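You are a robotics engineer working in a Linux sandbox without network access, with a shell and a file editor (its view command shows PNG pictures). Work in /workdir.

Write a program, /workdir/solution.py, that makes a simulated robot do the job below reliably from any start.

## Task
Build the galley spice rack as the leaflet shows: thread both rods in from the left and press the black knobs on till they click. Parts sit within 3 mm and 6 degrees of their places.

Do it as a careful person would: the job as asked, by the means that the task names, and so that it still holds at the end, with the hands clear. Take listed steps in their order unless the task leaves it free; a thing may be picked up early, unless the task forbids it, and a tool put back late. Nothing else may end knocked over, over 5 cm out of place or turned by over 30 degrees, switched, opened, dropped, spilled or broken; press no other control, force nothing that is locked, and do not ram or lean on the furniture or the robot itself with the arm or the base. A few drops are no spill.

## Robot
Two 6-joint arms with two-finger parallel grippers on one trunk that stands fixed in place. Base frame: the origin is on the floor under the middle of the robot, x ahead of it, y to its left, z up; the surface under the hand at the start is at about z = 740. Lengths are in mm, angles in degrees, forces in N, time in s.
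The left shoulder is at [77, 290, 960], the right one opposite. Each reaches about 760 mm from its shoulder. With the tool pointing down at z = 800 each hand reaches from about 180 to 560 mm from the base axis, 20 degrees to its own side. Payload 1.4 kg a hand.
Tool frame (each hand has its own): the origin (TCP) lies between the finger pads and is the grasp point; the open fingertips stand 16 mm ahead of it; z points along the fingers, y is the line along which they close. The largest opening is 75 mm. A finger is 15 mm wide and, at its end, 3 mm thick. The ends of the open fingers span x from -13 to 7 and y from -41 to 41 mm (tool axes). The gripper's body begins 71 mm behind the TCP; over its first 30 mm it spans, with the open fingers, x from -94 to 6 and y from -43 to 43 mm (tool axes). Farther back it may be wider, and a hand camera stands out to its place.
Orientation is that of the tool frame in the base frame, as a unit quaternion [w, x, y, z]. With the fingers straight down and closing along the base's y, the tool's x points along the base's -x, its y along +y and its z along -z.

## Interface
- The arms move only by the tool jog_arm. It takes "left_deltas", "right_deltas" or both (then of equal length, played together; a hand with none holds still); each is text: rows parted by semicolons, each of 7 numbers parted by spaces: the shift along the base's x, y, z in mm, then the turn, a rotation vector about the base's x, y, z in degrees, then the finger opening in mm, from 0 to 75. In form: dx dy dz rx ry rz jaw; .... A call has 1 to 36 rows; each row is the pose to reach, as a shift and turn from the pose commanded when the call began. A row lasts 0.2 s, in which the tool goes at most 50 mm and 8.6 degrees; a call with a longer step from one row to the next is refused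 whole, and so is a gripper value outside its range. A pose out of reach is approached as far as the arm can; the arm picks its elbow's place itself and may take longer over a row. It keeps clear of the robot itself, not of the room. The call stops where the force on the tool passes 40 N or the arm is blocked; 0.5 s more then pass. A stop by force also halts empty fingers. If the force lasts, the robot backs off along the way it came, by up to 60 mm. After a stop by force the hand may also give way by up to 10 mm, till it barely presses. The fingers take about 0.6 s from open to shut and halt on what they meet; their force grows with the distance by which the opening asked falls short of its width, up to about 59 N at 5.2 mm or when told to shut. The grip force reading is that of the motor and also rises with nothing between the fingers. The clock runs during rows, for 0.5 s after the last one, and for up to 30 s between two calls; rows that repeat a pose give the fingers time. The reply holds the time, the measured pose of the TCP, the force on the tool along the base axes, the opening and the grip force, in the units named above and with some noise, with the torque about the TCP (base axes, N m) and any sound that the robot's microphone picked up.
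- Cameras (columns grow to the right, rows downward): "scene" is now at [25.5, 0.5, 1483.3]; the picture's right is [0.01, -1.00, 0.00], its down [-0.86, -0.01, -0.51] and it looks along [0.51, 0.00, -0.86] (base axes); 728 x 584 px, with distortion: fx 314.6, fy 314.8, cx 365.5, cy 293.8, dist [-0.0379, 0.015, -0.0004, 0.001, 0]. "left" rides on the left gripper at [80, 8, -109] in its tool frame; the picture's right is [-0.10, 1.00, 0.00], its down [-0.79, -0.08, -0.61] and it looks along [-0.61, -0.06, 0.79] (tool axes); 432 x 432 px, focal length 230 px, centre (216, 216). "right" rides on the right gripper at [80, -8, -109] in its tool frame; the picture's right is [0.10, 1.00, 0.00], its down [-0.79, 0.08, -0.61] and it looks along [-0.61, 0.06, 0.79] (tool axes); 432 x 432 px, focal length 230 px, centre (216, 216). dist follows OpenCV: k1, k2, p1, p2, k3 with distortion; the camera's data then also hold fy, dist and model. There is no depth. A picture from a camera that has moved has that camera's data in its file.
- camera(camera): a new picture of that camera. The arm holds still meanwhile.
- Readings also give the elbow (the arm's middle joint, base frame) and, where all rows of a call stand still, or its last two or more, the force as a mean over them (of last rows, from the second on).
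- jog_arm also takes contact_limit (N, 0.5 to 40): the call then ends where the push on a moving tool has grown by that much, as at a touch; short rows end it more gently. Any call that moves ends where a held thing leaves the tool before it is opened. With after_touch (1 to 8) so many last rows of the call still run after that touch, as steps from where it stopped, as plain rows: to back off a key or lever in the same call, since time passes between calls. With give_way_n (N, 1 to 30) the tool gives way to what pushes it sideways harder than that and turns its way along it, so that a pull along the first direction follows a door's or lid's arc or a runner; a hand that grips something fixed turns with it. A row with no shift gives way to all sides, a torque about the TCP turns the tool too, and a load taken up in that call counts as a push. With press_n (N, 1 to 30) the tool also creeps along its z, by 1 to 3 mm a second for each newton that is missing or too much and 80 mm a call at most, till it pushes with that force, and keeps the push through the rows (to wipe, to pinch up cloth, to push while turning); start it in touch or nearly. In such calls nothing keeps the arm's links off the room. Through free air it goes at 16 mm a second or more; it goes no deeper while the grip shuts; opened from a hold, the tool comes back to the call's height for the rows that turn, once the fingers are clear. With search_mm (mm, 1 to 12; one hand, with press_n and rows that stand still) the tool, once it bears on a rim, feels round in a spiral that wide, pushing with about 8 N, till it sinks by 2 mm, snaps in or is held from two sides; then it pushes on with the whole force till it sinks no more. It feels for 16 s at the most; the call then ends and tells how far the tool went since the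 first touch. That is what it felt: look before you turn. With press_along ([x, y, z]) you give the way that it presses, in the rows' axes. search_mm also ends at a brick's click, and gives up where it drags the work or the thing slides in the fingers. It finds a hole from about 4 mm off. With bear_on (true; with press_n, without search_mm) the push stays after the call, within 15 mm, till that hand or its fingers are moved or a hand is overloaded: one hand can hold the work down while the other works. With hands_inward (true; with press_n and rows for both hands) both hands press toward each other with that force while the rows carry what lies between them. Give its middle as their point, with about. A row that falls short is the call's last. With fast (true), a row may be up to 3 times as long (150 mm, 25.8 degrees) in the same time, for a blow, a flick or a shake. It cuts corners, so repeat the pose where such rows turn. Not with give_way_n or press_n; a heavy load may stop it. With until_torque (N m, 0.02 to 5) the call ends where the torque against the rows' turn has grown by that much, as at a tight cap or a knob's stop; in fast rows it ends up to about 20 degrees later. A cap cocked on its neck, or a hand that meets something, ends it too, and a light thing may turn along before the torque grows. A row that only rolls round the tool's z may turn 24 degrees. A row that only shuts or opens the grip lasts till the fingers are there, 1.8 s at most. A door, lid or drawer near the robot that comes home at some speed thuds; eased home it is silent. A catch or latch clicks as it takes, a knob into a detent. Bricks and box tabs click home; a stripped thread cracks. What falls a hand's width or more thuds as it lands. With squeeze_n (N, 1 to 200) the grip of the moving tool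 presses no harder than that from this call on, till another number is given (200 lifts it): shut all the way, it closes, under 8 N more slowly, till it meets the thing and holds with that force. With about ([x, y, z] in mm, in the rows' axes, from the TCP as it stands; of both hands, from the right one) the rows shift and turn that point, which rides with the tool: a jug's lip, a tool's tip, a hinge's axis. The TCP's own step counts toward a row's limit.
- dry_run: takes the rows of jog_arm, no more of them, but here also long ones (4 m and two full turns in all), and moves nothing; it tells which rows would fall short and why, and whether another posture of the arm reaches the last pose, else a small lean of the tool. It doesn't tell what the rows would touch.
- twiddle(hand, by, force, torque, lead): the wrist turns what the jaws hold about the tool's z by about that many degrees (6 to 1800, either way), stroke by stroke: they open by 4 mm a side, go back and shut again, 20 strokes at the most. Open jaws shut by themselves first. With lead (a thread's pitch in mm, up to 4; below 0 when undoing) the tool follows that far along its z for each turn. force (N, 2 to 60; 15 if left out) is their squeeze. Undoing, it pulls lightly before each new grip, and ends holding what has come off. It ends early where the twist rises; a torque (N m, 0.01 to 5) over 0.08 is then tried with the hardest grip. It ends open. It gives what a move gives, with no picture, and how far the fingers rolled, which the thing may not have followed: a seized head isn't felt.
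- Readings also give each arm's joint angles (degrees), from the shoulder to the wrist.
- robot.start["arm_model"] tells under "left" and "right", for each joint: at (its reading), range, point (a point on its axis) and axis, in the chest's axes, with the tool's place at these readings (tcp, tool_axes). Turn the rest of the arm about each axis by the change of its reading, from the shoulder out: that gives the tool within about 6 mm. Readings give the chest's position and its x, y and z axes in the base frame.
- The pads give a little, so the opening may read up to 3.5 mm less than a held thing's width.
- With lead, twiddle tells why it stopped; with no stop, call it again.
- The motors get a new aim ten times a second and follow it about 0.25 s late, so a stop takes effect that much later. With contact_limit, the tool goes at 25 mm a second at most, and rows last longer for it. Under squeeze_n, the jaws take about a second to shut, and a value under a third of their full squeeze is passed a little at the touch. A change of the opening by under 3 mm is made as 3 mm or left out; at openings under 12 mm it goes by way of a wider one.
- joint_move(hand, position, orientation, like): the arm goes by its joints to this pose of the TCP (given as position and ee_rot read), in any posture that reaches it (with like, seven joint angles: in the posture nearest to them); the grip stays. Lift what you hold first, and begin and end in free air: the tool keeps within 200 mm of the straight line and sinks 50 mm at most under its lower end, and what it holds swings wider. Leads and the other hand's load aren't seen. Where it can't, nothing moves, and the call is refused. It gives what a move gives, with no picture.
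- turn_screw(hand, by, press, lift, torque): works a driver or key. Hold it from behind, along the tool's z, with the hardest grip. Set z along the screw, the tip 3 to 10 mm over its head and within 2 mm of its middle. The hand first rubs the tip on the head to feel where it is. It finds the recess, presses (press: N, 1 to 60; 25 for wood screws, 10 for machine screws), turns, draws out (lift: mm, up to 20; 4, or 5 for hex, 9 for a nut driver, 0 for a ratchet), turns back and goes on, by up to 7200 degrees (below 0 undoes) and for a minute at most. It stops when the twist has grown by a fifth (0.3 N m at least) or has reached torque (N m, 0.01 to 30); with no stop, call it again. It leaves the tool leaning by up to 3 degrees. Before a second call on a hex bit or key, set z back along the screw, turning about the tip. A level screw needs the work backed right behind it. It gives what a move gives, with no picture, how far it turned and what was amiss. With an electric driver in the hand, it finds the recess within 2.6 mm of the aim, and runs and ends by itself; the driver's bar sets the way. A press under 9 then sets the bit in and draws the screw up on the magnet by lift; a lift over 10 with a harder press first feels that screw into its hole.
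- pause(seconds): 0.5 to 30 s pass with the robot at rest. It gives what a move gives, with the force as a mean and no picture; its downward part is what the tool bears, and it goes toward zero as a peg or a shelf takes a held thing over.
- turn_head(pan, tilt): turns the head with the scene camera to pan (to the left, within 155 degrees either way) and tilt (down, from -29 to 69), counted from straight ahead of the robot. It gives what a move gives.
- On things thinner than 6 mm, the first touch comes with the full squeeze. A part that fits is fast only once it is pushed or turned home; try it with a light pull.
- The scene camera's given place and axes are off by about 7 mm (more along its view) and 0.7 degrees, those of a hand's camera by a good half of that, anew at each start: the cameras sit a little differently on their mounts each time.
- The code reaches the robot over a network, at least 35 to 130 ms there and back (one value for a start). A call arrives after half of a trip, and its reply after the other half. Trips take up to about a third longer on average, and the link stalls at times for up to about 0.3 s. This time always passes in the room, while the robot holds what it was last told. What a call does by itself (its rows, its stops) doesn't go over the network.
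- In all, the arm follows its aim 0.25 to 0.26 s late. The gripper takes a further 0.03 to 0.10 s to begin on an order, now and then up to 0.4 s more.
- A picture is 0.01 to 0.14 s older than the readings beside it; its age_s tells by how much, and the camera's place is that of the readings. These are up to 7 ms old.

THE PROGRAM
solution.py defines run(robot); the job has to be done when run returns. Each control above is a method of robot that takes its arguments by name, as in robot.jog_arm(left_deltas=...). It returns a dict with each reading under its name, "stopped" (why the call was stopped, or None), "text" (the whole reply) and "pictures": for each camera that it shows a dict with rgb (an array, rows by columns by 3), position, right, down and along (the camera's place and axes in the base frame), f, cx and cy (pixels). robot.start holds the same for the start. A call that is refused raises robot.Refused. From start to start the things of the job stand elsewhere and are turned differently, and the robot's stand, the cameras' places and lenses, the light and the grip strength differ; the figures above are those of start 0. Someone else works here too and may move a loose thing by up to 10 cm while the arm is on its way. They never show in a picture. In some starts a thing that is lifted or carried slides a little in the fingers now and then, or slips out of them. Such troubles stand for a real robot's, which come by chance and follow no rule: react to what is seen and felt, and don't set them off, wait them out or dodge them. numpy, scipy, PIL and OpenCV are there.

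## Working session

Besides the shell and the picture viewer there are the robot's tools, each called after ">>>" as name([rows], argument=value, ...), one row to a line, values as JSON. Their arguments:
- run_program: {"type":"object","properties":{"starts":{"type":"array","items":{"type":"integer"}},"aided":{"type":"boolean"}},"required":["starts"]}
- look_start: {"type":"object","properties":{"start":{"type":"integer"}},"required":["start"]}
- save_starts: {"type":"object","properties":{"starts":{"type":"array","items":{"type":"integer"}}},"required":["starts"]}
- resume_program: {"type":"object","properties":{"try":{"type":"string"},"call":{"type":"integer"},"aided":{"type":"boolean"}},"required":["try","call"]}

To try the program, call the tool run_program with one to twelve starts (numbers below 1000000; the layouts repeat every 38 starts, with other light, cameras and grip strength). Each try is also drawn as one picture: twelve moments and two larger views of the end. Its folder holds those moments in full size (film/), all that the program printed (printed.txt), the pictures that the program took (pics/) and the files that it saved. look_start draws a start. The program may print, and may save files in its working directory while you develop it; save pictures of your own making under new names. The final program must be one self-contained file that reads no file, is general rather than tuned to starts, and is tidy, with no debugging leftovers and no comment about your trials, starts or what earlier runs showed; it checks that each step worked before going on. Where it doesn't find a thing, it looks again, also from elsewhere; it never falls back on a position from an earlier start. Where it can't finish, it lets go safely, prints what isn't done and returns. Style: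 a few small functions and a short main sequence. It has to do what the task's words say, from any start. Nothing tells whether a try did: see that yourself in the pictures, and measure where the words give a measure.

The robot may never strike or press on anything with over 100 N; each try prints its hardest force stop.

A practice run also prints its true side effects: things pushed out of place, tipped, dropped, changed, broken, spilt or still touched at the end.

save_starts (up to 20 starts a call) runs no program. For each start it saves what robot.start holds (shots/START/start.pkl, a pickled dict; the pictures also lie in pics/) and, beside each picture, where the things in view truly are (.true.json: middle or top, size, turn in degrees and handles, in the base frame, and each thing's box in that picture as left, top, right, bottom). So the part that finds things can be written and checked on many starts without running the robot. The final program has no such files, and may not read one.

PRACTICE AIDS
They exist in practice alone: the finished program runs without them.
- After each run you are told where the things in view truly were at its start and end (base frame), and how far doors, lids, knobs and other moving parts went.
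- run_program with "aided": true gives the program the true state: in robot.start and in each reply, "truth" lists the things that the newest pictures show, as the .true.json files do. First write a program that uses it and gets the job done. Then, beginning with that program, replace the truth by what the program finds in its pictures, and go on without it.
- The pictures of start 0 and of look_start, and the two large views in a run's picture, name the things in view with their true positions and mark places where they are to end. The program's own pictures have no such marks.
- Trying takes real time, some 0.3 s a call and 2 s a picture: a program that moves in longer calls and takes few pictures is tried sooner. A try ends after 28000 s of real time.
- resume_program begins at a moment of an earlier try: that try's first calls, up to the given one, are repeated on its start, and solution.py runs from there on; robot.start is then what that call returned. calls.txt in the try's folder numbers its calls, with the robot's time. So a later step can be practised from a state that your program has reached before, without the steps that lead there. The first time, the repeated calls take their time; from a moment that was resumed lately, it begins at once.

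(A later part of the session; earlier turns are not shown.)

```bash
cd /workdir; cat src/a_core.py src/b_shapes.py src/c_look.py
```

```text
"""Builds the galley spice rack: base, three uprights, back board, two rods, two knobs."""
import functools
import itertools

import cv2
import numpy as np
from scipy.linalg import block_diag
from scipy.ndimage import minimum_filter
from scipy.spatial import ConvexHull, cKDTree
from scipy.spatial.transform import Rotation

TABLE = 740.0
EX, EY, EZ = np.eye(3)


class Trouble(Exception):
    """A step did not work out."""


# ---------------------------------------------------------------- poses (4 x 4, mm, degrees)

def unit(v):
    return np.asarray(v, float) / (np.linalg.norm(v, axis=-1, keepdims=True) + 1e-12)


def shift(*v):
    T = np.eye(4)
    T[:3, 3] = np.ravel(v)
    return T


def turn(*v):
    T = np.eye(4)
    T[:3, :3] = cv2.Rodrigues(np.radians(np.ravel(v).astype(float)))[0]
    return T


def frame(x, y, z, origin):
    T = np.eye(4)
    T[:3] = np.column_stack([x, y, z, origin])
    return T


def inv(T):
    out = np.eye(4)
    out[:3, :3] = T[:3, :3].T
    out[:3, 3] = -T[:3, 3] @ T[:3, :3]
    return out


def carry(T, points):
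    return np.asarray(points, float) @ T[:3, :3].T + T[:3, 3]


def rotvec(T):
    return np.degrees(Rotation.from_matrix(T[:3, :3]).as_rotvec())


def nudge(step):
    return shift(step[:3]) @ turn(step[3:])


def step_of(T):
    return np.r_[T[:3, 3], rotvec(T)]


def twists(T):
    """Shifts along and turns about the axes of a frame, as motions about the base's origin (6 x 6)."""
    R = T[:3, :3]
    return np.block([[R, np.cross(T[:3, 3], R.T).T * np.pi / 180], [np.zeros((3, 3)), R]])


def gap(A, B):
    """Shift and turn, in base axes, that lead from pose A to pose B."""
    return np.r_[B[:3, 3] - A[:3, 3], rotvec(B[:3, :3] @ A[:3, :3].T)]


def moved(T, step):
    """The pose after a shift and a turn about its own origin, both in base axes."""
    out = turn(step[3:6]) @ T
    out[:3, 3] = T[:3, 3] + step[:3]
    return out


def heading(T):
    return np.degrees(np.arctan2(T[1, 0], T[0, 0]))


def wrap(angle):
    return (angle + 180) % 360 - 180


def standing(x, y, yaw, z=TABLE):
    return shift(x, y, z) @ turn(0, 0, yaw)


def hand_down(point, yaw=0.0, pitch=0.0, roll=0.0):
    """Tool pose with the fingers down; pitch leans them away from the camera's side."""
    return shift(point) @ turn(0, 0, yaw) @ turn(0, -pitch, 0) @ turn(roll, 0, 0) @ turn(0, 180, 0)


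# ---------------------------------------------------------------- kinematics

SIDES = {"left": 1, "right": -1}
LINKS = np.array([[0, 0, 0], [20, 0, 0], [0, 0, 264], [245, 0, 60], [74, 0, 0], [0, 0, 0]], float)
AXES = np.array([EZ, EY, EY, EY, EZ, EX])
FLANGE = frame(-EZ, EY, EX, [166.3, 0, -44])
LOWEST = np.array([-120, -88, -62, -88, -88, -118])
HIGHEST = np.array([120, 118, 85, 88, 88, 118])
MASSES = np.array([0, 1.5, 1.0, 0.45, 0.4, 0.75])
CENTRES = np.array([[0, 0, 0], [0, 0, 132], [122, 0, 30], [50, 0, 20], [20, 0, 0], [80, 0, -15]])


def chain(side, q):
    """Frames of the six joints, then of the tool."""
    T, frames = shift(60, 300 * side, 960), []
    for link, axis, angle in zip(LINKS, AXES, q):
        T = T @ shift(link) @ turn(axis * angle)
        frames.append(T)
    return frames + [T @ FLANGE]


def joints_for(side, T):
    """Joint angles for a tool pose, or None where it is beyond the arm's length."""
    wrist = T @ inv(FLANGE)
    x, y, z = wrist[:3, 3] - [60, 300 * side, 960]
    swing = np.arctan2(y, x)
    M = (turn(0, 0, -np.degrees(swing)) @ wrist)[:3, :3]
    slope = np.arctan2(-M[2, 0], M[0, 0])
    out, up = np.hypot(x, y) - 20 - 74 * np.cos(slope), z + 74 * np.sin(slope)
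    span, fore = np.hypot(out, up), np.hypot(245, 60)
    if not 20 < span < 264 + fore:
        return None
    shoulder = np.arctan2(out, up) - np.arccos((264 ** 2 + span ** 2 - fore ** 2) / (528 * span))
    forearm = np.arctan2(264 * np.cos(shoulder) - up, out - 264 * np.sin(shoulder)) + np.arctan2(60, 245)
    return wrap(np.degrees([swing, shoulder, forearm - shoulder, slope - forearm,
                            np.arcsin(np.clip(M[1, 0], -1, 1)), np.arctan2(-M[1, 2], M[1, 1])]))


def weight_torques(frames):
    """What the arm's own weight puts on each joint, in N m."""
    frames = np.array(frames[:6])
    moments = np.einsum("kij,kj->ki", frames, np.c_[CENTRES, np.ones(6)])[:, :3] * MASSES[:, None]
    levers = moments[::-1].cumsum(0)[::-1] - frames[:, :3, 3] * MASSES[::-1].cumsum()[::-1, None]
    return (np.cross(levers, -9.81e-3 * EZ) * np.einsum("kij,kj->ki", frames[:, :3, :3], AXES)).sum(1)


# ---------------------------------------------------------------- shapes of the parts

ALONG_X = frame(EY, EZ, EX, [0, 0, 0])
ALONG_Y = frame(EX, EZ, -EY, [0, 0, 0])
SLOTS = (-100, 0, 100)


def oblong(u0, u1, v0, v1):
    return [(u0, v0), (u1, v0), (u1, v1), (u0, v1)]


def ring(radius, u=0.0, v=0.0, n=24):
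    a = (np.arange(n) + 0.5) * 2 * np.pi / n
    return np.c_[u + radius * np.cos(a), v + radius * np.sin(a)]


def raised(outline, level, T=np.eye(4)):
    return carry(T, np.c_[outline, np.full(len(outline), level)])


def spanned(corners):
    """Points on the lines between the corners of a block."""
    return np.vstack([np.linspace(a, b, 6)[1:-1] for a, b in itertools.combinations(corners, 2)])


class Shape:
    """Sample points on a thing's edges, and convex blocks that fill it."""

    def __init__(self, stuff, spacing=3.0):
        self.stuff, self.spacing = stuff, spacing
        self.rows, self.blocks = [], []

    def edge(self, a, b, face1, face2, smooth=False):
        length = np.linalg.norm(b - a)
        n = max(1, int(round(length / self.spacing)))
        for k in range(n):
            self.rows.append([*(a + (b - a) * (k + 0.5) / n), *unit(b - a), *face1, *face2, length / n, smooth])

    def loft(self, low, high, axis, ends, sides):
        """The edges of a solid between two outlines (anticlockwise; clockwise for a hole)."""
        faces = unit(np.cross(np.roll(low, -1, 0) - low, high - low))
        for k, face in enumerate(faces):
            after = (k + 1) % len(faces)
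            if ends[0]:
                self.edge(low[k], low[after], -axis, face)
            if ends[1]:
                self.edge(high[k], high[after], axis, face)
            if sides:
                self.edge(low[k], high[k], faces[k - 1], face, sides == "smooth")
        return self

    def prism(self, outline, lo, hi, T=np.eye(4), ends=(1, 1), sides="sharp", pieces=None):
        for piece in [outline] if pieces is None else pieces:
            self.block(np.r_[raised(piece, lo, T), raised(piece, hi, T)])
        return self.loft(raised(outline, lo, T), raised(outline, hi, T), T[:3, 2], ends, sides)

    def hole(self, outline, lo, hi, T=np.eye(4), ends=(1, 1)):
        return self.prism(outline[::-1], lo, hi, T, ends, sides=None, pieces=[])

    def block(self, corners):
        hull = ConvexHull(corners)
        self.blocks.append((np.unique(hull.equations.round(5), axis=0), hull.points[hull.vertices]))
        return self

    def box(self, *ranges):
        return self.block(list(itertools.product(*ranges)))

    def done(self):
        rows = np.array(self.rows).reshape(-1, 14)
        self.points, self.tangents, self.face1, self.face2 = (rows[:, k:k + 3] for k in (0, 3, 6, 9))
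        self.lengths, self.smooth = rows[:, 12], rows[:, 13] > 0
        self.corners = np.vstack([corners for _, corners in self.blocks])
        self.low, self.high = self.corners.min(0), self.corners.max(0)
        self.middle = (self.low + self.high) / 2
        self.probes = np.vstack([self.corners, self.points[::3]] + [spanned(c) for _, c in self.blocks if not self.rows])
        return self


def base_shape():
    """x along it, y toward its back, origin under its middle."""
    shape = Shape("wood").prism(oblong(-118, 118, -44, 44), 0, 18)
    for x in SLOTS:
        shape.hole(oblong(x - 4.5, x + 4.5, -26, 14), 0, 18, ends=(0, 1))
    return shape.done()


def upright_shape():
    """Axes as the base's, origin at the height of its shoulders."""
    front = [(24.2, 82), (23, 85), (-29, 85), (-41, 73)]
    back = [(41, 0), (41, 85), (33, 85), (31.8, 82)]
    outline = [(-41, 0), (-26, 0), (-26, -16), (14, -16), (14, 0), *back, (31.8, 45), (24.2, 45), *front]
    pieces = [[(-41, 0), (24.2, 0), *front], oblong(0, 41, 0, 45), [(31.8, 0), *back], oblong(-26, 14, -16, 5)]
    shape = Shape("wood").prism(outline, -4.5, 4.5, ALONG_X, pieces=pieces)
    for z in (28, 60):
        shape.hole(ring(5.5, -28, z, 16), -4.5, 4.5, ALONG_X)
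    return shape.done()


def board_shape():
    notch = [(-7.1, 0), (-5.1, 4), (-5.1, 45), (5.1, 45), (5.1, 4), (7.1, 0)]
    outline = [(-118, 0), *[(x + u, v) for x in SLOTS for u, v in notch], (118, 0), (118, 85), (-118, 85)]
    tabs = [(-118, -105.1), (-94.9, -5.1), (5.1, 94.9), (105.1, 118)]
    pieces = [oblong(-118, 118, 45, 85)] + [oblong(a, b, 0, 85) for a, b in tabs]
    return Shape("wood").prism(outline, -3.5, 3.5, ALONG_Y, pieces=pieces).done()


def rod_shape():
    """x from the head to the tip, origin in its middle."""
    shape = Shape("steel").prism(ring(9), -113.5, -108.5, ALONG_X, sides="smooth")
    shape.prism(ring(4.8), -108.5, 102, ALONG_X, ends=(0, 1), sides="smooth")
    shape.prism(ring(2.8), 102, 111, ALONG_X, ends=(0, 0), sides="smooth")
    return shape.prism(ring(1.5, n=12), 111, 113.5, ALONG_X, ends=(0, 1), sides=None).done()


def knob_shape():
    """x out of its bore, origin in its middle."""
    shape = Shape("black", 2.0).prism(ring(10.1, n=8), -10, 10, ALONG_X)
    return shape.hole(ring(3.2, n=12), -10, 10, ALONG_X, ends=(0, 1)).done()


def grooved(shape, half, height, grooves, floor, lo, hi):
    """Adds a bar along x with grooves (from y, to y) in its top."""
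    top = [p for a, b in grooves[::-1] for p in ((b, height), (b, floor), (a, floor), (a, height))]
    walls = np.reshape([-half, *np.ravel(grooves), half], (-1, 2))
    pieces = [oblong(-half, half, 0, floor)] + [oblong(a, b, 0, height) for a, b in walls]
    return shape.prism([(-half, 0), (half, 0), (half, height), *top, (-half, height)], lo, hi, ALONG_X, pieces=pieces)


def rest_shape():
    shape = Shape("wood").prism(oblong(-15, 15, 0, 6), -65, 65, ALONG_X, ends=(0, 0))
    for x in (-70, 70):
        grooved(shape, 40, 22, [(-30, -18), (18, 30)], 16, x - 5, x + 5)
    return shape.done()


FINGER = [(-64, -60, 28), (-50, -48, 23.8), (-11, -25.8, 7.6), (16, -6.8, 2.8)]


@functools.lru_cache(None)
def gripper_shape(opening):
    """In tool axes. FINGER lists sections of a finger: z, x of its back edge, thickness."""
    shape = Shape("black", 2.0)
    for side in (-1, 1):
        cuts = [raised(oblong(x, 6.8, *sorted([side * opening / 2, side * (opening / 2 + t)])), z) for z, x, t in FINGER]
        for low, high in zip(cuts, cuts[1:]):
            shape.block(np.r_[low, high])
        shape.loft(cuts[2], cuts[3], EZ, (0, 1), "sharp")
    half = max(48, opening / 2 + 30)
    return shape.box((-94, 9), (-half, half), (-101, -62)).box((-80, 5), (-38, 38), (-200, -101)).done()


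BASE, UPRIGHT, BOARD, ROD, KNOB = base_shape(), upright_shape(), board_shape(), rod_shape(), knob_shape()
UPRIGHT_HOLDER = Shape("wood").prism(oblong(-75, 75, -30, 30), 0, 23).done()
BOARD_HOLDER = grooved(Shape("wood"), 25, 24, [(-4.5, 4.5)], 6, -80, 80).done()
ROD_REST = rest_shape()
CAMERA = Shape("black").box((-25, 25), (-25, 60), (-32, 4)).done()
WRIST = Shape("black").box((-35, 105), (-38, 38), (-38, 45)).done()
FOREARM = Shape("black").box((0, 250), (-38, 38), (10, 95)).done()


# ---------------------------------------------------------------- pictures

def pick(image, uv):
    """Values of an image at points (..., 2), between pixels too."""
    flat = uv.reshape(-1, 2).astype(np.float32)
    flat = np.vstack([flat, np.zeros((-len(flat) % 256, 2), np.float32)]).reshape(-1, 256, 2)
    values = cv2.remap(image, flat, None, cv2.INTER_LINEAR, borderMode=cv2.BORDER_REPLICATE)
    return values.reshape(-1, *image.shape[2:])[:uv[..., 0].size].reshape(*uv.shape[:-1], *image.shape[2:])


def blurred(image, sigma):
    return cv2.GaussianBlur(image, (0, 0), sigma)


def slopes(image):
    return [cv2.Sobel(image, cv2.CV_32F, dx, 1 - dx, scale=0.125) for dx in (1, 0)]


def table_tint(rgb):
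    """The colour of the bench, which is the commonest one in a picture from above."""
    pixels = blurred(rgb[:190].astype(np.float32), 2).reshape(-1, 3) + 1
    pixels = pixels[pixels.mean(1) > np.percentile(pixels.mean(1), 25)]
    hues = np.log(pixels[:, [0, 2]] / pixels[:, [1]])
    counts, a, b = np.histogram2d(*hues.T, 60, [[-0.6, 0.6]] * 2)
    i, j = np.unravel_index(blurred(counts, 1.5).argmax(), counts.shape)
    tint = np.median(pixels[np.abs(hues - [a[i] + 0.01, b[j] + 0.01]).max(1) < 0.04], 0)
    return tint / tint.mean()


class Picture:
    """A hand camera's picture with maps of wood, of black things and of edges."""

    def __init__(self, shot, tint):
        self.f, self.centre = shot["f"], np.array([shot["cx"], shot["cy"]]) - 0.5
        self.rgb = (shot["rgb"] / tint).astype(np.float32)
        self.size = np.array(self.rgb.shape[1::-1])
        r, g, b = cv2.split(blurred(self.rgb, 0.7))
        self.light = (r + g + b) / 3
        warmth = (r - b) / (r + b + 12)
        wood = np.clip((warmth - 0.12) / 0.1, 0, 1)
        level = np.percentile(self.light[:200], 65)
        black = np.clip((0.66 - self.light / level) / 0.2, 0, 1) * (1 - wood)
        self.stuff = {"wood": wood, "black": black, "steel": 1 - wood}
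        self.maps = {}

    def project(self, camera, points):
        local = (points - camera[:3, 3]) @ camera[:3, :3]
        return self.centre + self.f * local[..., :2] / np.maximum(local[..., 2:], 1)

    def rays(self, camera, uv):
        return np.c_[(uv - self.centre) / self.f, np.ones(len(uv))] @ camera[:3, :3].T

    def edge_map(self, stuff, sigma):
        """Per pixel: the way out of that stuff (2 values) and the lie of edges (2 values)."""
        if (stuff, sigma) not in self.maps:
            gx, gy = slopes(blurred(self.rgb, 0.7))
            a, b = (gx * gx - gy * gy).mean(2), (2 * gx * gy).mean(2)
            strength = np.hypot(a, b) + (0.035 * (self.light + 20)) ** 2
            lie = [blurred(c / strength, sigma) * np.hypot(sigma, 1.2) * 0.7 for c in (a, b)]
            out = [-c * np.hypot(sigma, 0.6) * 2.5 for c in slopes(blurred(self.stuff[stuff], sigma))]
            self.maps[stuff, sigma] = cv2.merge(out + lie)
        return self.maps[stuff, sigma]

    def merit(self, stuff, sigma, uv, normal, bare):
        """How well points lie on edges; bare ones should also part the stuff from something else."""
        m = pick(self.edge_map(stuff, sigma), uv)
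        nx, ny = normal[..., 0], normal[..., 1]
        lie = np.clip(m[..., 2] * (nx * nx - ny * ny) + m[..., 3] * 2 * nx * ny, -0.3, 1)
        out = np.clip(m[..., 0] * nx + m[..., 1] * ny, -0.5, 1)
        inside = ((uv > 0) & (uv < self.size - 1)).all(-1)
        return inside * np.where(bare, 0.7 * out + 0.3 * lie, 0.5 * lie)

    def find_edges(self, stuff, uv, normal, outline, bare, spread):
        """For each point the offset along its normal to the likeliest edge, and that edge's worth."""
        reach = np.ceil(3 * spread + 2.5)
        steps = np.arange(-reach, reach + 0.1, 0.5)
        at = uv[:, None] + steps[:, None] * normal[:, None]
        along = normal[:, None, ::-1] * [1, -1]
        colour = sum(pick(self.rgb, at + k * along) for k in (-1, 0, 1)) / 3
        colour = (colour[:, :-2] + 2 * colour[:, 1:-1] + colour[:, 2:]) / 4
        slope = np.linalg.norm(colour[:, 2:] - colour[:, :-2], axis=2) / np.sqrt(3)
        steps, made = steps[2:-2], pick(self.stuff[stuff], at)
        before, after = np.pad(made, ((0, 0), (1, 1)), "edge")[:, :-6], np.pad(made, ((0, 0), (1, 1)), "edge")[:, 6:]
        worth = np.tanh(slope / (colour[:, 1:-1].mean(2) + 20) / 0.07)
        worth *= np.where(outline[:, None], before, np.minimum(before, after) if stuff == "wood" else 1)
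        worth *= np.where(bare[:, None], 0.25 + 0.75 * np.clip(before - after, 0, 1), 1)
        peak = (slope[:, 1:-1] >= slope[:, :-2]) & (slope[:, 1:-1] > slope[:, 2:])
        score = peak * worth[:, 1:-1] * np.sqrt(slope[:, 1:-1]) * np.exp(-0.5 * (steps[1:-1] / spread) ** 2)
        i, k = np.arange(len(uv)), score.argmax(1) + 1
        a, b, c = slope[i, k - 1], slope[i, k], slope[i, k + 1]
        offset = steps[k] + 0.25 * (c - a) / np.maximum(2 * b - a - c, 1e-6)
        return np.where(score.max(1) > 0, offset, 0), worth[i, k] * (score.max(1) > 1e-3)


def crossing(eye, targets, planes, margin):
    """Where the lines from the eye (0) to the targets (1) enter and leave a convex block."""
    start = planes[:, :3] @ eye + planes[:, 3] - margin
    rate = (targets - eye) @ planes[:, :3].T
    t = -start / np.where(np.abs(rate) < 1e-9, 1e-9, rate)
    return np.where(rate <= -1e-9, t, 0).max(1), np.where(rate > -1e-9, t, np.inf).min(1)


def obstructed(eye, targets, placed, beyond=False):
    """Which targets have one of the placed shapes before them (or anywhere on their ray)."""
    hit = np.zeros(len(targets), bool)
    for shape, T, margin in placed:
        back = inv(T)
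        local_eye, local = carry(back, eye), carry(back, targets)
        bounds = np.r_[np.c_[np.eye(3), -shape.high], np.c_[-np.eye(3), shape.low]]
        first, last = crossing(local_eye, local, bounds, margin)
        near = np.flatnonzero((first < last) & ~hit & (beyond | (first < 1)))
        for planes, _ in shape.blocks if len(near) else []:
            first, last = crossing(local_eye, local[near], planes, margin)
            hit[near] |= (first < last) & (beyond | (first < 1))
    return hit


class Edges:
    """The edge points of one placed shape that a camera should see."""

    def __init__(self, picture, camera, shape, T, placed):
        eye = camera[:3, 3]
        sight = carry(inv(T), eye) - shape.points
        front1, front2 = ((face * sight).sum(1) > 0 for face in (shape.face1, shape.face2))
        points = carry(T, shape.points)
        uv = picture.project(camera, points)
        keep = np.where(shape.smooth, front1 != front2, front1 | front2)
        keep &= ((uv > 3) & (uv < picture.size - 4)).all(1) & ((points - eye) @ camera[:3, 2] > 30)
        keep[keep] = ~obstructed(eye, points[keep], placed)
        points, uv, self.outline = points[keep], uv[keep], (front1 != front2)[keep]
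        self.points, self.index = points, np.flatnonzero(keep)
        along = picture.project(camera, points + shape.tangents[keep] @ T[:3, :3].T * 0.1) - uv
        span = np.linalg.norm(along, axis=1) + 1e-9
        normal = along[:, ::-1] * [1, -1] / span[:, None]
        outward = picture.project(camera, points + (shape.face1 + shape.face2)[keep] @ T[:3, :3].T * 0.1) - uv
        self.normal = normal * np.where((normal * outward).sum(1) < 0, -1, 1)[:, None]
        self.weight = np.minimum(span * 10 * shape.lengths[keep] / 4, 1)
        alike = [p for p in placed if p[0].stuff == shape.stuff]
        beside = eye + picture.rays(camera, uv + 2.5 * self.normal)
        self.bare = self.outline & ~obstructed(eye, beside, alike, beyond=True)
        if shape.stuff == "steel":
            self.bare = self.outline & obstructed(eye, beside, [p for p in placed if p[0].stuff == "wood"], True)
        self.crowded = np.zeros(len(uv), bool)
        if len(uv) > 1:
            i, j = cKDTree(uv).query_pairs(4.0, output_type="ndarray").T
            apart = np.abs(((uv[i] - uv[j]) * self.normal[i]).sum(1))
            close = (np.abs((self.normal[i] * self.normal[j]).sum(1)) > 0.96) & (apart < 2.5)
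            close &= np.abs(((shape.tangents[keep] @ T[:3, :3].T)[i] * unit(points[i] - points[j])).sum(1)) < 0.95
            self.crowded[i[close]] = self.crowded[j[close]] = True
        self.weight = self.weight * np.where(self.crowded, np.where(self.outline, 0.25, 0.02), 1)


def image_motion(picture, camera, points):
    """How the points move in the picture (n, 2, 6) with a shift and a turn about the base's origin."""
    local = (points - camera[:3, 3]) @ camera[:3, :3]
    depth = local[:, 2, None, None]
    g = picture.f * (camera[:3, :2].T[None] - local[:, :2, None] / depth * camera[:3, 2]) / depth
    return np.concatenate([g, np.cross(points[:, None], g) * np.pi / 180], 2)
```

```bash
cd /workdir; cat src/d_belief.py src/e_match.py src/f_world.py
```

```text
# ---------------------------------------------------------------- what is known, and how well

class Belief:
    """A Kalman filter over the arms' errors and the places of all things."""

    def __init__(self):
        self.P, self.members = np.zeros((0, 0)), []

    def enlist(self, member, sigma):
        member.slot = slice(len(self.P), len(self.P) + len(sigma))
        self.P = block_diag(self.P, np.diag(np.square(sigma)))
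        self.members.append(member)

    def between(self, a, b):
        """How b moves against a (None: the room), in b's axes, with each error."""
        return np.linalg.solve(twists(b.pose), b.motion() - (a.motion() if a else 0))

    def spread(self, a, b):
        J = self.between(a, b)
        return J @ self.P @ J.T

    def fuse(self, a, b, seen, information):
        """Takes in that b was seen at this pose in a's frame."""
        total = np.zeros(len(self.P))
        for _ in range(3):
            J = self.between(a, b)
            miss = step_of(inv(b.pose) @ (a.pose if a else np.eye(4)) @ seen)
            gain = self.P @ J.T @ np.linalg.solve(np.eye(6) + information @ J @ self.P @ J.T, information)
            step = gain @ (miss + J @ total) - total
            total += step
            for member in self.members:
                member.correct(step[member.slot])
        self.P = self.P - gain @ J @ self.P
        self.P = (self.P + self.P.T) / 2

    def fade(self, slot, keep, noise):
        """Keeps a share of what is known about some errors and adds new noise (a covariance) to them."""
        self.P[slot] *= keep
        self.P[:, slot] *= keep
        self.P[slot, slot] += noise


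class Body:
    """A rigid thing that lies in the room or rides on another body or on a hand."""

    def __init__(self, belief, name, shape, local, sigma, parent=None):
        self.belief, self.name, self.shape = belief, name, shape
        self.local, self.parent = local, parent
        self.found = False
        belief.enlist(self, sigma)

    @property
    def located(self):
        return self.parent.located if self.parent else self.found

    @property
    def pose(self):
        return self.parent.pose @ self.local if self.parent else self.local

    @property
    def middle(self):
        return carry(self.pose, self.shape.middle)

    def motion(self):
        J = self.parent.motion() if self.parent else np.zeros((6, len(self.belief.P)))
        J[:, self.slot] = twists(self.pose)
        return J

    def correct(self, step):
        self.local = self.local @ nudge(step)

    def rides_on(self, other):
        return self is other or (self.parent is not None and self.parent.rides_on(other))

    def attach(self, parent):
        """Stays where it is but moves with this parent from now on."""
        change = np.eye(len(self.belief.P))
        change[self.slot] = self.belief.between(parent, self)
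        self.belief.P = change @ self.belief.P @ change.T
        self.local, self.parent = inv(parent.pose) @ self.pose if parent else self.pose, parent

    def loosen(self, sigma, axes=np.eye(4), keep=1.0):
        """Allows for shifts along and turns about the axes of a frame that is given in the body's own."""
        A = twists(axes) * sigma
        self.belief.fade(self.slot, keep, A @ A.T)

    def put(self, local, sigma, parent=None, axes=np.eye(4)):
        self.local, self.parent = local, parent
        self.loosen(sigma, axes, keep=0)


JOINT_DOUBT = np.r_[[2, 2, 2, 3, 2, 3.5], [6, 4, 3, 0.4, 1, 0], [0, 0.05, 0.15, 0.3, 0.3, 0.3]]
SLOP = np.array([0.4, 0.4, 0.4, 0.1, 0.1, 0.1])


class Linkage:
    """An arm's true pose from its motors' angles, with errors that the pictures bring to light:
    the joints' zeros, the arm's footing, the joints' give under weight and a little slop."""

    located = True

    def __init__(self, belief, side):
        self.belief, self.side = belief, side
        self.errors, self.q = np.zeros(24), np.zeros(6)
        self.shoulder = shift(60, 300 * side, 920)
        belief.enlist(self, np.r_[JOINT_DOUBT, SLOP])
        self.correct(0)

    def correct(self, step):
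        self.errors = self.errors + step
        self.zeros, footing, self.give, slop = self.errors.reshape(4, 6)
        self.footing, self.slop = self.shoulder @ nudge(footing) @ inv(self.shoulder), nudge(slop)
        self.torques = weight_torques(chain(self.side, self.q + self.zeros))
        self.frames = self.footing @ chain(self.side, self.q + self.zeros + self.give * self.torques)
        self.pose = self.frames[-1] @ self.slop

    def rides_on(self, other):
        return self is other

    def turn_to(self, q):
        keep = np.exp(-np.abs(q - self.q).max() / 25)
        self.belief.fade(slice(self.slot.stop - 6, self.slot.stop), keep, np.diag(SLOP ** 2) * (1 - keep ** 2))
        self.q = q
        self.correct(np.r_[np.zeros(18), self.errors[18:] * (keep - 1)])

    def joint_twists(self):
        return np.array([twists(F)[:, 3:] @ axis for F, axis in zip(self.frames, AXES)]).T

    def motion(self):
        J, joints = np.zeros((6, len(self.belief.P))), self.joint_twists()
        J[:, self.slot] = np.c_[joints, twists(self.shoulder), joints * self.torques, twists(self.pose)]
        return J

    def motors(self, T, exact=True):
        """The motors' angles that bring the tool to a true pose, or None."""
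        q = joints_for(self.side, inv(self.footing) @ T @ inv(self.slop))
        if q is not None:
            return q - self.zeros - self.give * (weight_torques(chain(self.side, q)) if exact else self.torques)

    def leeway(self, T):
        """Degrees left to the nearest joint limit or to the stretched elbow; below 0 is out of reach."""
        q = self.motors(T, exact=False)
        return -99.0 if q is None else min((q - LOWEST).min(), (HIGHEST - q).min())


# ---------------------------------------------------------------- matching shapes to a picture

OUTLINE_BIAS = {"wood": -0.19, "black": -0.3, "steel": 0.0}
RANDOM = np.random.default_rng(0)


class View:
    """The edge points of a rigid group of shapes as a camera should see them, and how they move with it."""

    def __init__(self, picture, camera, T, group, others):
        self.picture, self.camera, self.T, self.stuff = picture, camera, T, group[0][0].stuff
        placed = [(shape, T @ local, -0.3) for shape, local in group]
        parts = [Edges(picture, camera, shape, pose, placed + others) for shape, pose, _ in placed
                 if shape.stuff == self.stuff]
        self.points, self.normal, self.weight, self.outline, self.bare = (
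            np.concatenate([getattr(part, key) for part in parts])
            for key in ("points", "normal", "weight", "outline", "bare"))
        self.uv = picture.project(camera, self.points)
        self.motion = image_motion(picture, camera, self.points) @ twists(T)
        self.across = np.einsum("ni,nij->nj", self.normal, self.motion)
        self.amount = self.weight.sum()

    def blur(self, spread):
        """By how many pixels each point may be off its edge."""
        return np.sqrt(np.einsum("ni,ij,nj->n", self.across, spread, self.across).clip(0))

    def sample(self, n):
        return np.searchsorted(self.weight.cumsum(), (np.arange(n) + 0.5) / n * self.amount)

    def rough_step(self, spread, start):
        """Tries many poses round the start, ever nearer together, and gives the step to the best."""
        k = self.sample(160)
        size, precision = np.percentile(self.blur(spread)[k], 80), np.linalg.pinv(spread, 1e-10)
        mean, scatter = -start, spread * 1.5
        for sigma, n in [stage for stage in ((5, 3000), (3, 1200), (2, 500)) if stage[0] < size + 1] + [(1.2, 400)]:
            steps = RANDOM.multivariate_normal(mean, scatter, n, check_valid="ignore")
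            uv = self.uv[k] + np.moveaxis(self.motion[k] @ steps.T, 2, 0)
            score = self.picture.merit(self.stuff, sigma, uv, self.normal[k], self.bare[k]).mean(1)
            score -= 0.006 * np.einsum("ni,ij,nj->n", steps + start, precision, steps + start)
            best = steps[np.argsort(-score)[:15]]
            mean, scatter = best[:4].mean(0), np.cov(best.T) * 0.7 + scatter * 0.02
        return mean

    def fine_step(self, spread, start, reaches):
        """Least squares on the nearest edges: the step, its information and the share of edges found."""
        step = np.zeros(6)
        for reach in reaches:
            uv = self.uv + self.motion @ step + self.normal * (self.outline * OUTLINE_BIAS[self.stuff])[:, None]
            miss, worth = self.picture.find_edges(self.stuff, uv, self.normal, self.outline, self.bare, reach)
            weight = self.weight * worth / (1 + (2 * miss / reach) ** 2)
            information = self.across.T @ (self.across * weight[:, None]) * 2
            pull = self.across.T @ (weight * miss) * 2 + information @ (start + step)
            step = np.linalg.solve(np.eye(6) + spread @ information, spread @ pull) - start
        found = worth * np.exp(-0.5 * (miss / 0.7) ** 2)
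        return step, information, np.average(found, weights=self.weight * np.where(self.outline, 1, 0.4))


def match(picture, camera, T, group, others, spread):
    """Fits a group near pose T. Gives pose, information, quality and amount of edges; None if not in view."""
    pose = T
    for stage in range(3):
        view, start = View(picture, camera, pose, group, others), step_of(inv(T) @ pose)
        if view.amount < 6:
            return None
        if stage == 0:
            blur = np.percentile(view.blur(spread)[view.sample(50)], 80)
        if blur > (0.8, 5, np.inf)[stage]:
            step = view.rough_step(spread if stage == 0 else spread * 0.1, start * 0)
        else:
            step, information, quality = view.fine_step(spread, start, (2, 1.5, 1.2) if blur > 0.8 else (1.2, 1, 1))
        pose = pose @ nudge(step)
    return pose, information, quality, view.amount


def floored(information, sigma):
    """The information that is left when errors of this size lie on top of what was measured."""
    return np.linalg.solve(np.eye(6) + information * np.square(sigma), information)


# ---------------------------------------------------------------- the things on the bench

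GOOD_MATCH = {"wood": 0.45, "black": 0.45, "steel": 0.3}
FLOOR = np.array([0.15, 0.15, 0.15, 0.1, 0.1, 0.1])
ON_BENCH = np.array([40, 40, 0.1, 0.05, 0.05, 25])


def level_axes(pose, point):
    """The room's axes at a point of a body, in the body's frame."""
    return inv(pose) @ shift(carry(pose, point))


class World(Belief):
    def __init__(self):
        super().__init__()
        self.bodies = []

    def add(self, name, shape, local=np.eye(4), sigma=np.zeros(6), parent=None):
        self.bodies.append(Body(self, name, shape, local, sigma, parent))
        return self.bodies[-1]

    def known(self):
        return [body for body in self.bodies if body.located]

    def family(self, lead):
        return [body for body in self.bodies if body.rides_on(lead)]

    def scene(self, group):
        """The group's shapes relative to its first body, and all the other shapes as they stand."""
        return ([(body.shape, inv(group[0].pose) @ body.pose) for body in group],
                [(body.shape, body.pose, 1.5 if body.name == "gripper" else -0.3)
                 for body in self.known() if body not in group])

    def check(self, picture, camera, group, floor):
        """Matches a group where it is expected. True if it is there, False if not, None if it can't be seen."""
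        lead = group[0]
        fit = match(picture, camera.pose, lead.pose, *self.scene(group), self.spread(camera, lead))
        if fit is None:
            return None
        pose, information, quality, amount = fit
        LOG.append((lead.name, len(group), quality, amount, step_of(inv(lead.pose) @ pose)))
        if quality < GOOD_MATCH[lead.shape.stuff]:
            return False
        self.fuse(camera, lead, inv(camera.pose) @ pose, floored(information, floor))
        return True

    def observe(self, picture, camera, bodies):
        """Brings the belief up to date with a picture, beginning with what shows best."""
        views = {body: View(picture, camera.pose, body.pose, *self.scene([body])) for body in bodies}
        shown = sorted((body for body in bodies if views[body].amount > 6), key=lambda body: -views[body].amount)
        for body in shown:
            family = self.family(body)
            if len(family) > 1 and np.median(views[body].blur(self.spread(camera, body))) > 1.5:
                self.check(picture, camera, [body] + [b for b in family if b is not body], FLOOR * 8)
        return {body: self.check(picture, camera, [body], FLOOR) for body in shown}

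    def guesses(self, picture, camera, group, rest, yaws, area):
        """Scored poses for a group that rests like this, at the spots where the picture shows its stuff."""
        shapes, others = self.scene(group)
        stuff, eye, middle = shapes[0][0].stuff, camera[:3, 3], carry(rest, shapes[0][0].middle)
        uv = np.argwhere(blurred(picture.stuff[stuff], 2.5)[::2, ::2] > 0.3)[:, ::-1] * 2.0
        rays = picture.rays(camera, uv)
        rays = rays[rays[:, 2] < -0.3]
        spots = np.unique(np.round((eye + rays * (middle[2] - eye[2]) / rays[:, 2:])[:, :2] / 5), axis=0) * 5
        spots = np.c_[spots, np.full(len(spots), middle[2])][area(spots)]
        spots = spots[~obstructed(eye, spots, others)]
        cells = np.round(spots / 110)
        for cell, yaw in itertools.product(np.unique(cells, axis=0), yaws):
            near = spots[(cells == cell).all(1)]
            pose = shift(near.mean(0)) @ turn(0, 0, yaw) @ shift(-middle) @ rest
            view = View(picture, camera, pose, shapes, [])
            if view.amount > 6:
                k = view.sample(100)
                uv = picture.project(camera, view.points[k] + (near - near.mean(0))[:, None])
                score = picture.merit(stuff, 2.5, uv, view.normal[k], view.bare[k]).mean(1)
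                yield score.max(), shift(near[score.argmax()] - near.mean(0)) @ pose

    def shows(self, picture, camera, points):
        """Whether most of the points are in the picture and not behind a gripper."""
        uv = picture.project(camera.pose, points)
        grippers = [(body.shape, body.pose, 0) for body in self.bodies if body.name == "gripper"]
        return np.mean(((uv > 0) & (uv < picture.size)).all(1) & ~obstructed(camera.pose[:3, 3], points, grippers)) > 0.7

    def search(self, picture, camera, lead, rests, yaws, area):
        """Looks for a body (with what rides on it) all over an area of the bench."""
        group = [lead] + [body for body in self.family(lead) if body is not lead]
        guesses = [g for rest in rests for g in self.guesses(picture, camera.pose, group, rest, yaws, area)]
        fits = []
        for _, pose in sorted(guesses, key=lambda g: -g[0])[:8]:
            if not self.shows(picture, camera, carry(pose, lead.shape.corners)):
                continue
            lead.put(pose, ON_BENCH, axes=level_axes(pose, lead.shape.middle))
            sight = unit(lead.middle - camera.pose[:3, 3])
            rough = block_diag((np.eye(3) - np.outer(sight, sight)) / 4 ** 2, np.diag([0, 0, 1 / 7 ** 2]))
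            A = np.linalg.inv(twists(level_axes(pose, lead.shape.middle)))
            spread = np.linalg.inv(np.linalg.inv(self.spread(camera, lead)) + A.T @ rough @ A)
            fit = match(picture, camera.pose, pose, *self.scene(group), spread)
            if fit:
                fits.append((fit[2] * fit[3] / (fit[3] + 10), pose, fit))
        LOG.append(('search', lead.name, [(round(f[0], 2), round(f[2][2], 2), round(f[2][3])) for f in fits]))
        _, pose, fit = max(fits, key=lambda f: f[0], default=(0, None, None))
        lead.found = fit is not None and fit[2] > GOOD_MATCH[lead.shape.stuff] + 0.1
        if lead.found:
            lead.put(pose, ON_BENCH, axes=level_axes(pose, lead.shape.middle))
            self.fuse(camera, lead, inv(camera.pose) @ fit[0], floored(fit[1], FLOOR * 8))
        return lead.found
LOG = []
```

```bash
cd /workdir; cat src/g_hand.py src/h_survey.py
```

```text
# ---------------------------------------------------------------- keeping clear

def distances(points, shape):
    """For each point how far it is from a shape at least; below 0 inside."""
    return np.min([(points @ planes[:, :3].T + planes[:, 3]).max(1) for planes, _ in shape.blocks], 0)


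def separation(movers, things, enough=40.0):
    """The least distance between two lists of placed shapes, up to what is enough."""
    least = enough
    for (a, A), (b, B) in itertools.product(movers, things):
        relative = inv(B) @ A
        corners = carry(relative, a.corners)
        if np.maximum(corners.min(0) - b.high, b.low - corners.max(0)).max() < least:
            least = min(least, max(min(distances(carry(relative, a.probes), b).min(),
                                       distances(carry(inv(relative), b.probes), a).min()), -99))
    return least


def line(A, B, step):
    """Poses from A (left out) to B, at most this many mm and half as many degrees apart."""
    way = gap(A, B)
    n = int(max(np.linalg.norm(way[:3]), 2 * np.linalg.norm(way[3:])) / step) + 1
    return [moved(A, way * k / n) for k in range(1, n + 1)]


def sweep(a, b, step):
    n = int(np.abs(b - a).max() / step) + 1
    return [a + (b - a) * k / n for k in range(1, n + 1)]


# ---------------------------------------------------------------- moving an arm

STIFFNESS = np.array([80, 80, 80, 10, 10, 10]) * np.pi / 180
FRICTION = np.array([0.25, 0.2, 1.0, 1.0, 0.9, 0.75])
LOAD_FRICTION = np.array([0, 0.13, 0, 0, 0, 0])
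SAG = np.array([0, -0.25, -0.25, 0, 0, 0])
CLOSE = np.array([0.05, 0.05, 0.08, 0.1, 0.1, 0.15])


def drive(paths, speed=1.0, **options):
    """Commands lists of motor angles, one list for each hand. False if the robot stopped on the way."""
    hands, rows = list(paths), []
    last = [hand.aim for hand in hands]
    for angles in zip(*paths.values()):
        ways = [gap(T, chain(hand.side, q)[-1]) for hand, q, T in zip(hands, angles, last)]
        n = int(max(max(np.linalg.norm(w[:3]) / 48, np.linalg.norm(w[3:]) / 8.3) for w in ways) / speed) + 1
        rows += [[moved(T, w * k / n) for T, w in zip(last, ways)] for k in range(1, n + 1)]
        last = rows[-1]
    while rows:
        n = -(-len(rows) // -(-len(rows) // 36))
        while any(np.linalg.norm(gap(hand.aim, T)[3:]) > 170 for row in rows[:n] for hand, T in zip(hands, row)):
            n -= 1
        texts = {hand.name + "_deltas": ";".join(" ".join(f"{v:.3f}" for v in (*gap(hand.aim, row[k]), hand.jaw))
                                                 for row in rows[:n]) for k, hand in enumerate(hands)}
        reply = hands[0].robot.jog_arm(**texts, **options)
        for hand in (hands[0], hands[0].other):
            hand.take(reply)
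        for hand, T in zip(hands, rows[n - 1]):
            hand.aim = hand.reading if reply["stopped"] else T
        if reply["stopped"]:
            for hand in hands:
                hand.wish = hand.q
            return False
        rows = rows[n:]
    return True


class Hand(Linkage):
    """An arm with its gripper and camera. All poses that it is given are true ones."""

    def __init__(self, robot, world, name):
        super().__init__(world, SIDES[name])
        self.robot, self.world, self.name = robot, world, name
        self.other, self.load, self.force = None, None, np.zeros(3)
        self.gripper = world.add("gripper", None, np.eye(4), [0.3, 0.15, 0.3, 0.1, 0.1, 0.1], self)
        self.take(robot.start)
        self.aim, self.wish, self.jaw = self.reading, self.q, self.width
        self.friction, self.sense, self.doubt = FRICTION, np.zeros(6), np.tile(np.eye(2) * 0.2 ** 2, (6, 1, 1))
        shot = robot.start["pictures"][name]
        mount = inv(self.reading) @ frame(shot["right"], shot["down"], shot["along"], shot["position"])
        self.camera = Body(world, "camera", CAMERA, nudge(step_of(mount)), [3, 3, 6, 0.45, 0.45, 0.45], self)
        self.tint = table_tint(shot["rgb"])

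    def take(self, reply):
        w, *v = reply[self.name + "_ee_rot"]
        self.reading = shift(reply[self.name + "_position"])
        self.reading[:3, :3] = Rotation.from_quat([*v, w]).as_matrix()
        self.width, self.reply = reply[self.name + "_gripper_width"], reply
        self.gripper.shape = gripper_shape(round(self.width))
        self.turn_to(joints_for(self.side, self.reading))

    def angles(self, T):
        q = self.motors(T)
        if q is None:
            raise Trouble(f"a pose is beyond the {self.name} arm's reach")
        return q

    def frames_at(self, q):
        return self.footing @ chain(self.side, q + self.zeros + self.give * self.torques)

    @property
    def goal(self):
        """The true pose that was last aimed at."""
        return self.frames_at(self.wish)[-1] @ self.slop

    def parts(self, q, jaw=None, load=True):
        frames = self.frames_at(q)
        parts = [(gripper_shape(round(self.width if jaw is None else jaw)), frames[6]),
                 (CAMERA, frames[6] @ self.camera.local), (WRIST, frames[3]), (FOREARM, frames[2])]
        held = self.world.family(self.load) if load and self.load else []
        return parts + [(body.shape, frames[6] @ inv(self.pose) @ body.pose) for body in held]

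    def obstacles(self, ignore=()):
        things = [(body.shape, body.pose) for body in self.world.known()
                  if body not in ignore and not body.rides_on(self) and body is not self.other.gripper]
        return things + self.other.parts(self.other.q, load=False) + self.world.fixtures

    def clearance(self, T, things, jaw=None, margin=3):
        """How far the arm would be from the things at this pose; far below 0 if it is out of reach."""
        return separation(self.parts(self.motors(T, False), jaw), things) if self.leeway(T) > margin else -99

    def route(self, goal):
        """A way through joint space that keeps clear of everything, or None."""
        things, start = self.obstacles(), self.wish
        ends = [separation(self.parts(q), things) for q in (start, goal)]
        neutral = np.array([0, -10, 0, 70, 0, 0])
        lifts = [lambda q: q, lambda q: q + [0, -4, -6, 10, 0, 0], lambda q: q + [0, -10, -10, 20, 0, 0],
                 lambda q: q + (neutral - q) * [0, 0.5, 0.5, 0.5, 0, 0], lambda q: q + (neutral - q) * [0, 1, 1, 1, 1, 0]]
        vias = [[lifts[i](start), lifts[j](goal)] for i, j in sorted(itertools.product(range(5), repeat=2), key=sum)]
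        vias += [[start + RANDOM.normal(0, 15, 6), goal + RANDOM.normal(0, 15, 6)] for _ in range(60)]
        for via in vias:
            stops = [start, *np.clip(via, LOWEST + 2, HIGHEST - 2), goal]
            path = [q for a, b in zip(stops, stops[1:]) if (a != b).any() for q in sweep(a, b, 3)]
            needs = [min(22, *(c - 2 + 0.6 * np.abs(q - end).max() for c, end in zip(ends, (start, goal)))) for q in path]
            if all(separation(self.parts(path[k]), things, 23) > needs[k] for k in RANDOM.permutation(len(path))):
                return path or [goal]

    def lead(self, sense):
        """How far the commands must be ahead of the joints to move them this way (-1, 0 or 1 each) against friction."""
        return SAG + sense * (self.friction + LOAD_FRICTION * np.abs(self.torques))

    def commands(self, path, rest=3):
        """What to command so that the joints follow a path. Joints that need not move are left to their friction."""
        path = np.array([self.q, *path])
        senses = np.sign(np.diff(path, axis=0)) * (np.abs(path - self.q).max(0) > CLOSE)
        self.wish, self.sense = path[-1], senses[-1]
        return [q + self.lead(sense) for q, sense in zip([*path, *[path[-1]] * rest], [senses[0], *senses, *[senses[-1]] * rest])]

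    def learn(self, start, noise):
        """Where the joints came to rest tells of their friction and of the pose that the robot really commands."""
        went = np.where(self.sense != 0, self.sense, np.sign(self.q - start) * (np.abs(self.q - start) > 0.2))
        surprise = self.wish - self.q + self.lead(self.sense) - self.lead(went)
        H = np.c_[-np.abs(went), went]
        self.doubt = self.doubt + np.diag([0.16, 0.025]) ** 2
        PH = np.einsum("jab,jb->ja", self.doubt, H)
        gain = PH / ((PH * H).sum(1) + noise ** 2)[:, None]
        self.doubt = self.doubt - gain[:, :, None] * PH[:, None]
        offset, friction = gain.T * surprise
        self.friction = np.clip(self.friction + friction, FRICTION - 0.45, FRICTION + 0.35)
        self.aim = moved(self.aim, gap(self.reading, chain(self.side, self.q + offset)[-1]))

    def run(self, path, speed=1.0, noise=0.12):
        """Follows motor angles through free air."""
        start, self.force = self.q, np.zeros(3)
        if not drive({self: self.commands(path)}, speed):
            raise Trouble(f"the {self.name} arm was stopped on its way")
        self.learn(start, noise)

    def travel(self, T, jaw=None):
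        """Goes to a pose through free air."""
        self.jaw = self.jaw if jaw is None else jaw
        path = self.route(self.angles(T))
        if path is None:
            raise Trouble(f"the {self.name} arm finds no clear way")
        self.run(path[::-2][::-1], 0.6 if self.load else 0.9, 0.3)

    def glide(self, T, step=8.0):
        """Goes along a straight line through free air."""
        self.run([self.angles(P) for P in line(self.pose, T, step)])

    def poise(self, T, point=(0, 0, 0), within=(0.6, 0.6, 0.8), axes=np.eye(4)):
        """Makes small moves until a point that rides on the tool is where it should be, along the axes of a frame."""
        for attempt in range(9):
            miss = (carry(T, point) - carry(self.pose, point)) @ axes[:3, :3]
            if np.linalg.norm(miss / within) < 1 + attempt / 10 and np.linalg.norm(gap(self.pose, T)[3:]) < 0.7:
                break
            self.glide(T)
        LOG.append(('poise', attempt, miss))

    def pushing(self, stages, point, step):
        """Commands for straight moves to (pose, force) stages; the force acts at a point that rides on the tool."""
        path, forces, last, force = [], [], self.pose @ shift(point), self.force
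        for T, goal in stages:
            poses = line(last, T @ shift(point), step)
            poses += poses[-1:] * int(np.linalg.norm(goal - force) / 4 + 2 - len(poses))
            path += [self.angles(P @ shift(-np.array(point))) for P in poses]
            forces += list(np.linspace(force, goal, len(poses) + 1)[1:])
            last, force = poses[-1], goal
        joints = self.joint_twists()
        give = (joints[:3].T + np.cross(joints[3:].T, last[:3, 3]) * np.pi / 180) * 0.18 / np.pi / STIFFNESS[:, None]
        forces, self.force = [self.force] + forces + [force] * 3, force
        return [q + give @ f for q, f in zip(self.commands(path), forces)]

    def push(self, *stages, point=np.zeros(3), step=1.5):
        """Goes slowly through stages in which it may touch something. Tells how far the point stays from its goal."""
        drive({self: self.pushing(stages, point, step)})
        miss = carry(stages[-1][0], point) - carry(self.pose, point)
        LOG.append(('say', 'push', miss))
        return miss

    def creep(self, T, step=2.0):
        return self.push((T, np.zeros(3)), step=step)

    def grip(self, jaw, **options):
        """Opens or shuts the fingers. Letting go also drops whatever push the arm still had."""
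        holding = self.jaw < self.width - 2 < jaw
        self.jaw = jaw
        drive({self: [joints_for(self.side, self.aim)] * 3}, **options)
        if holding:
            self.aim, self.wish, self.force = self.reading, self.q, np.zeros(3)
        return self.width

    def look(self):
        """Takes a picture. Tells for each body in view whether it is where it was thought to be."""
        self.picture = Picture(self.robot.camera(camera=self.name)["pictures"][self.name], self.tint)
        bodies = [body for body in self.world.known() if body.name != "gripper"]
        if self.width > 70 and not self.load:
            self.world.check(self.picture, self.camera, [self.gripper], FLOOR * 2)
        return self.world.observe(self.picture, self.camera, bodies)

    def vantages(self, target, ranges, count=400):
        """Clear poses from which the camera has a point in the free part of its picture."""
        things, mount = self.obstacles(), self.camera.local
        for _ in range(count):
            T = hand_down([0, 0, 0], RANDOM.uniform(-120, 120) - 25 * self.side, RANDOM.uniform(-25, 50), RANDOM.uniform(-35, 35))
            sight = (T @ mount)[:3, :3] @ unit([RANDOM.uniform(-0.15, 0.15), -0.48, 1])
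            T[:3, 3] = target - sight * RANDOM.uniform(*ranges) - T[:3, :3] @ mount[:3, 3]
            if sight[2] < -0.35 and self.clearance(T, things, margin=6) > 25:
                yield T


# ---------------------------------------------------------------- finding the things

def slab(*ranges):
    return Shape("").box(*ranges).done(), np.eye(4)


def leaflets(foot):
    """They stand behind the parts and lean back."""
    return Shape("").box((0, 300), (-900, 900), (0, 300)).done(), shift(foot, 0, TABLE) @ turn(0, 24, 0)


BENCH = slab((100, 1000), (-900, 900), (600, TABLE))
ROBOT = [slab((-200, 150), (-460, 460), (850, 892)), slab((-100, 70), (-70, 70), (850, 1600))]


def around(centre, radius):
    return lambda spots: np.linalg.norm(spots[:, :2] - centre[:2], axis=1) < radius


def rests(shape):
    """The ways in which a thing lies on the bench."""
    return [standing(0, 0, 0, TABLE + (9.4 if shape is KNOB else 0))]


class Workshop:
    """The robot's two hands and the things of the job."""

    def __init__(self, robot):
        self.world = world = World()
        self.left, self.right = self.hands = [Hand(robot, world, name) for name in SIDES]
        self.left.other, self.right.other = self.right, self.left
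        world.fixtures = [slab((100, 1000), (-900, 900), (600, 850)), leaflets(630), *ROBOT]
        self.base = world.add("base", BASE)
        self.holders = [world.add(*named) for named in (("upright holder", UPRIGHT_HOLDER),
                                                        ("board holder", BOARD_HOLDER), ("rod rest", ROD_REST))]
        self.uprights = [world.add("upright", UPRIGHT, shift(x, 7, 23), [0.7, 0.7, 0.3, 0.4, 1, 0.7], self.holders[0])
                         for x in (-52, 0, 52)]
        self.board = world.add("back board", BOARD, shift(0, 0, 6), [1.5, 0.7, 0.3, 1.5, 0.2, 0.5], self.holders[1])
        self.rods = [world.add("rod", ROD, shift(0, y, 21), [3, 0.7, 0.3, 0, 0.2, 0.4], self.holders[2]) for y in (-24, 24)]
        self.knobs = [world.add("knob", KNOB) for _ in range(2)]

    def things(self):
        return [body for body in self.world.known() if body.name != "gripper"]


def park(hand):
    hand.travel(hand_down([240, 370 * hand.side, 1010]), jaw=None if hand.load else 75)


def view(hand, target, ranges, merit, among=12):
    """Goes to the best of some vantage points and looks."""
    poses = list(itertools.islice(hand.vantages(np.asarray(target, float), ranges), among))
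    for T in sorted(poses, key=merit, reverse=True)[:3]:
        if hand.route(hand.angles(T)):
            hand.travel(T)
            return hand.look()
    raise Trouble(f"the {hand.name} camera can't get a view")


def steepness(hand, target):
    return lambda T: unit((T @ hand.camera.local)[:3, 3] - target)[2]


def novelty(hand, body):
    """How unsure the camera's place would be at a pose."""
    def merit(T):
        saved = hand.q
        hand.q = hand.angles(T)
        hand.correct(0)
        spread = hand.world.spread(hand.camera, body)
        hand.q = saved
        hand.correct(0)
        return np.sqrt(np.diag(spread) @ [1, 1, 1, 9, 9, 9])
    return merit


def find(hand, body, centre, radius, yaws=range(0, 360, 12)):
    """Searches the bench round a point, from one place after another, and confirms the find from a second place."""
    for attempt in range(7):
        aside = turn(0, 0, 120 * attempt)[:3, 0] * radius * (0.5 if attempt > 1 else 0)
        target = np.r_[centre[:2], TABLE + 20] + aside
        view(hand, target, (260, 340) if body.shape is KNOB else (330, 420), steepness(hand, target))
        if hand.world.search(hand.picture, hand.camera, body, rests(body.shape), yaws, around(centre, radius)):
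            eye = unit(hand.camera.pose[:3, 3] - body.middle)
            if view(hand, body.middle, (230, 330), lambda T: -abs(unit((T @ hand.camera.local)[:3, 3] - body.middle) @ eye - 0.88)).get(body):
                return
            body.found = False
    raise Trouble(f"the {body.name} was not found")


def calibrate(hand, body):
    """Looks at a body from all sorts of postures, which brings out the arm's errors."""
    for _ in range(5):
        view(hand, body.middle, (240, 380), novelty(hand, body))


def survey(shop):
    left, right = shop.hands
    for hand in shop.hands:
        park(hand)
    find(right, shop.base, np.array([390, -50]), 260)
    calibrate(right, shop.base)
    find(right, shop.holders[2], np.array([620, -190]), 230, range(-150, -29, 12))
    for knob in shop.knobs:
        find(right, knob, np.array([440, -240]), 250, range(0, 180, 20))
    park(right)
    calibrate(left, shop.base)
    find(left, shop.holders[0], np.array([420, 160]), 230)
    find(left, shop.holders[1], np.array([600, 120]), 240, range(-180, 0, 12))
    park(left)
    farthest = max(carry(body.pose, body.shape.corners)[:, 0].max() for body in shop.world.known() if body.name != "gripper")
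    shop.world.fixtures = [BENCH, leaflets(farthest + 10), *ROBOT]


def locate(hand, body):
    """Makes sure of a body's place, and searches for it if it is no longer there."""
    if not hand.look().get(body):
        raise Trouble(f"the {body.name} is gone")


def approach(hand, body, G, before, jaw):
    """Brings the tool to just before a pose G on a body, correcting by sight on the way."""
    far = moved(np.eye(4), step_of(before) * 2)
    hand.travel(far @ body.pose @ G, jaw)
    for offset in (far, before):
        if not hand.look().get(body):
            return False
        hand.poise(before @ body.pose @ G, within=(1.5, 1.5, 2) if offset is far else (0.7, 0.7, 1.5))
    return True
```

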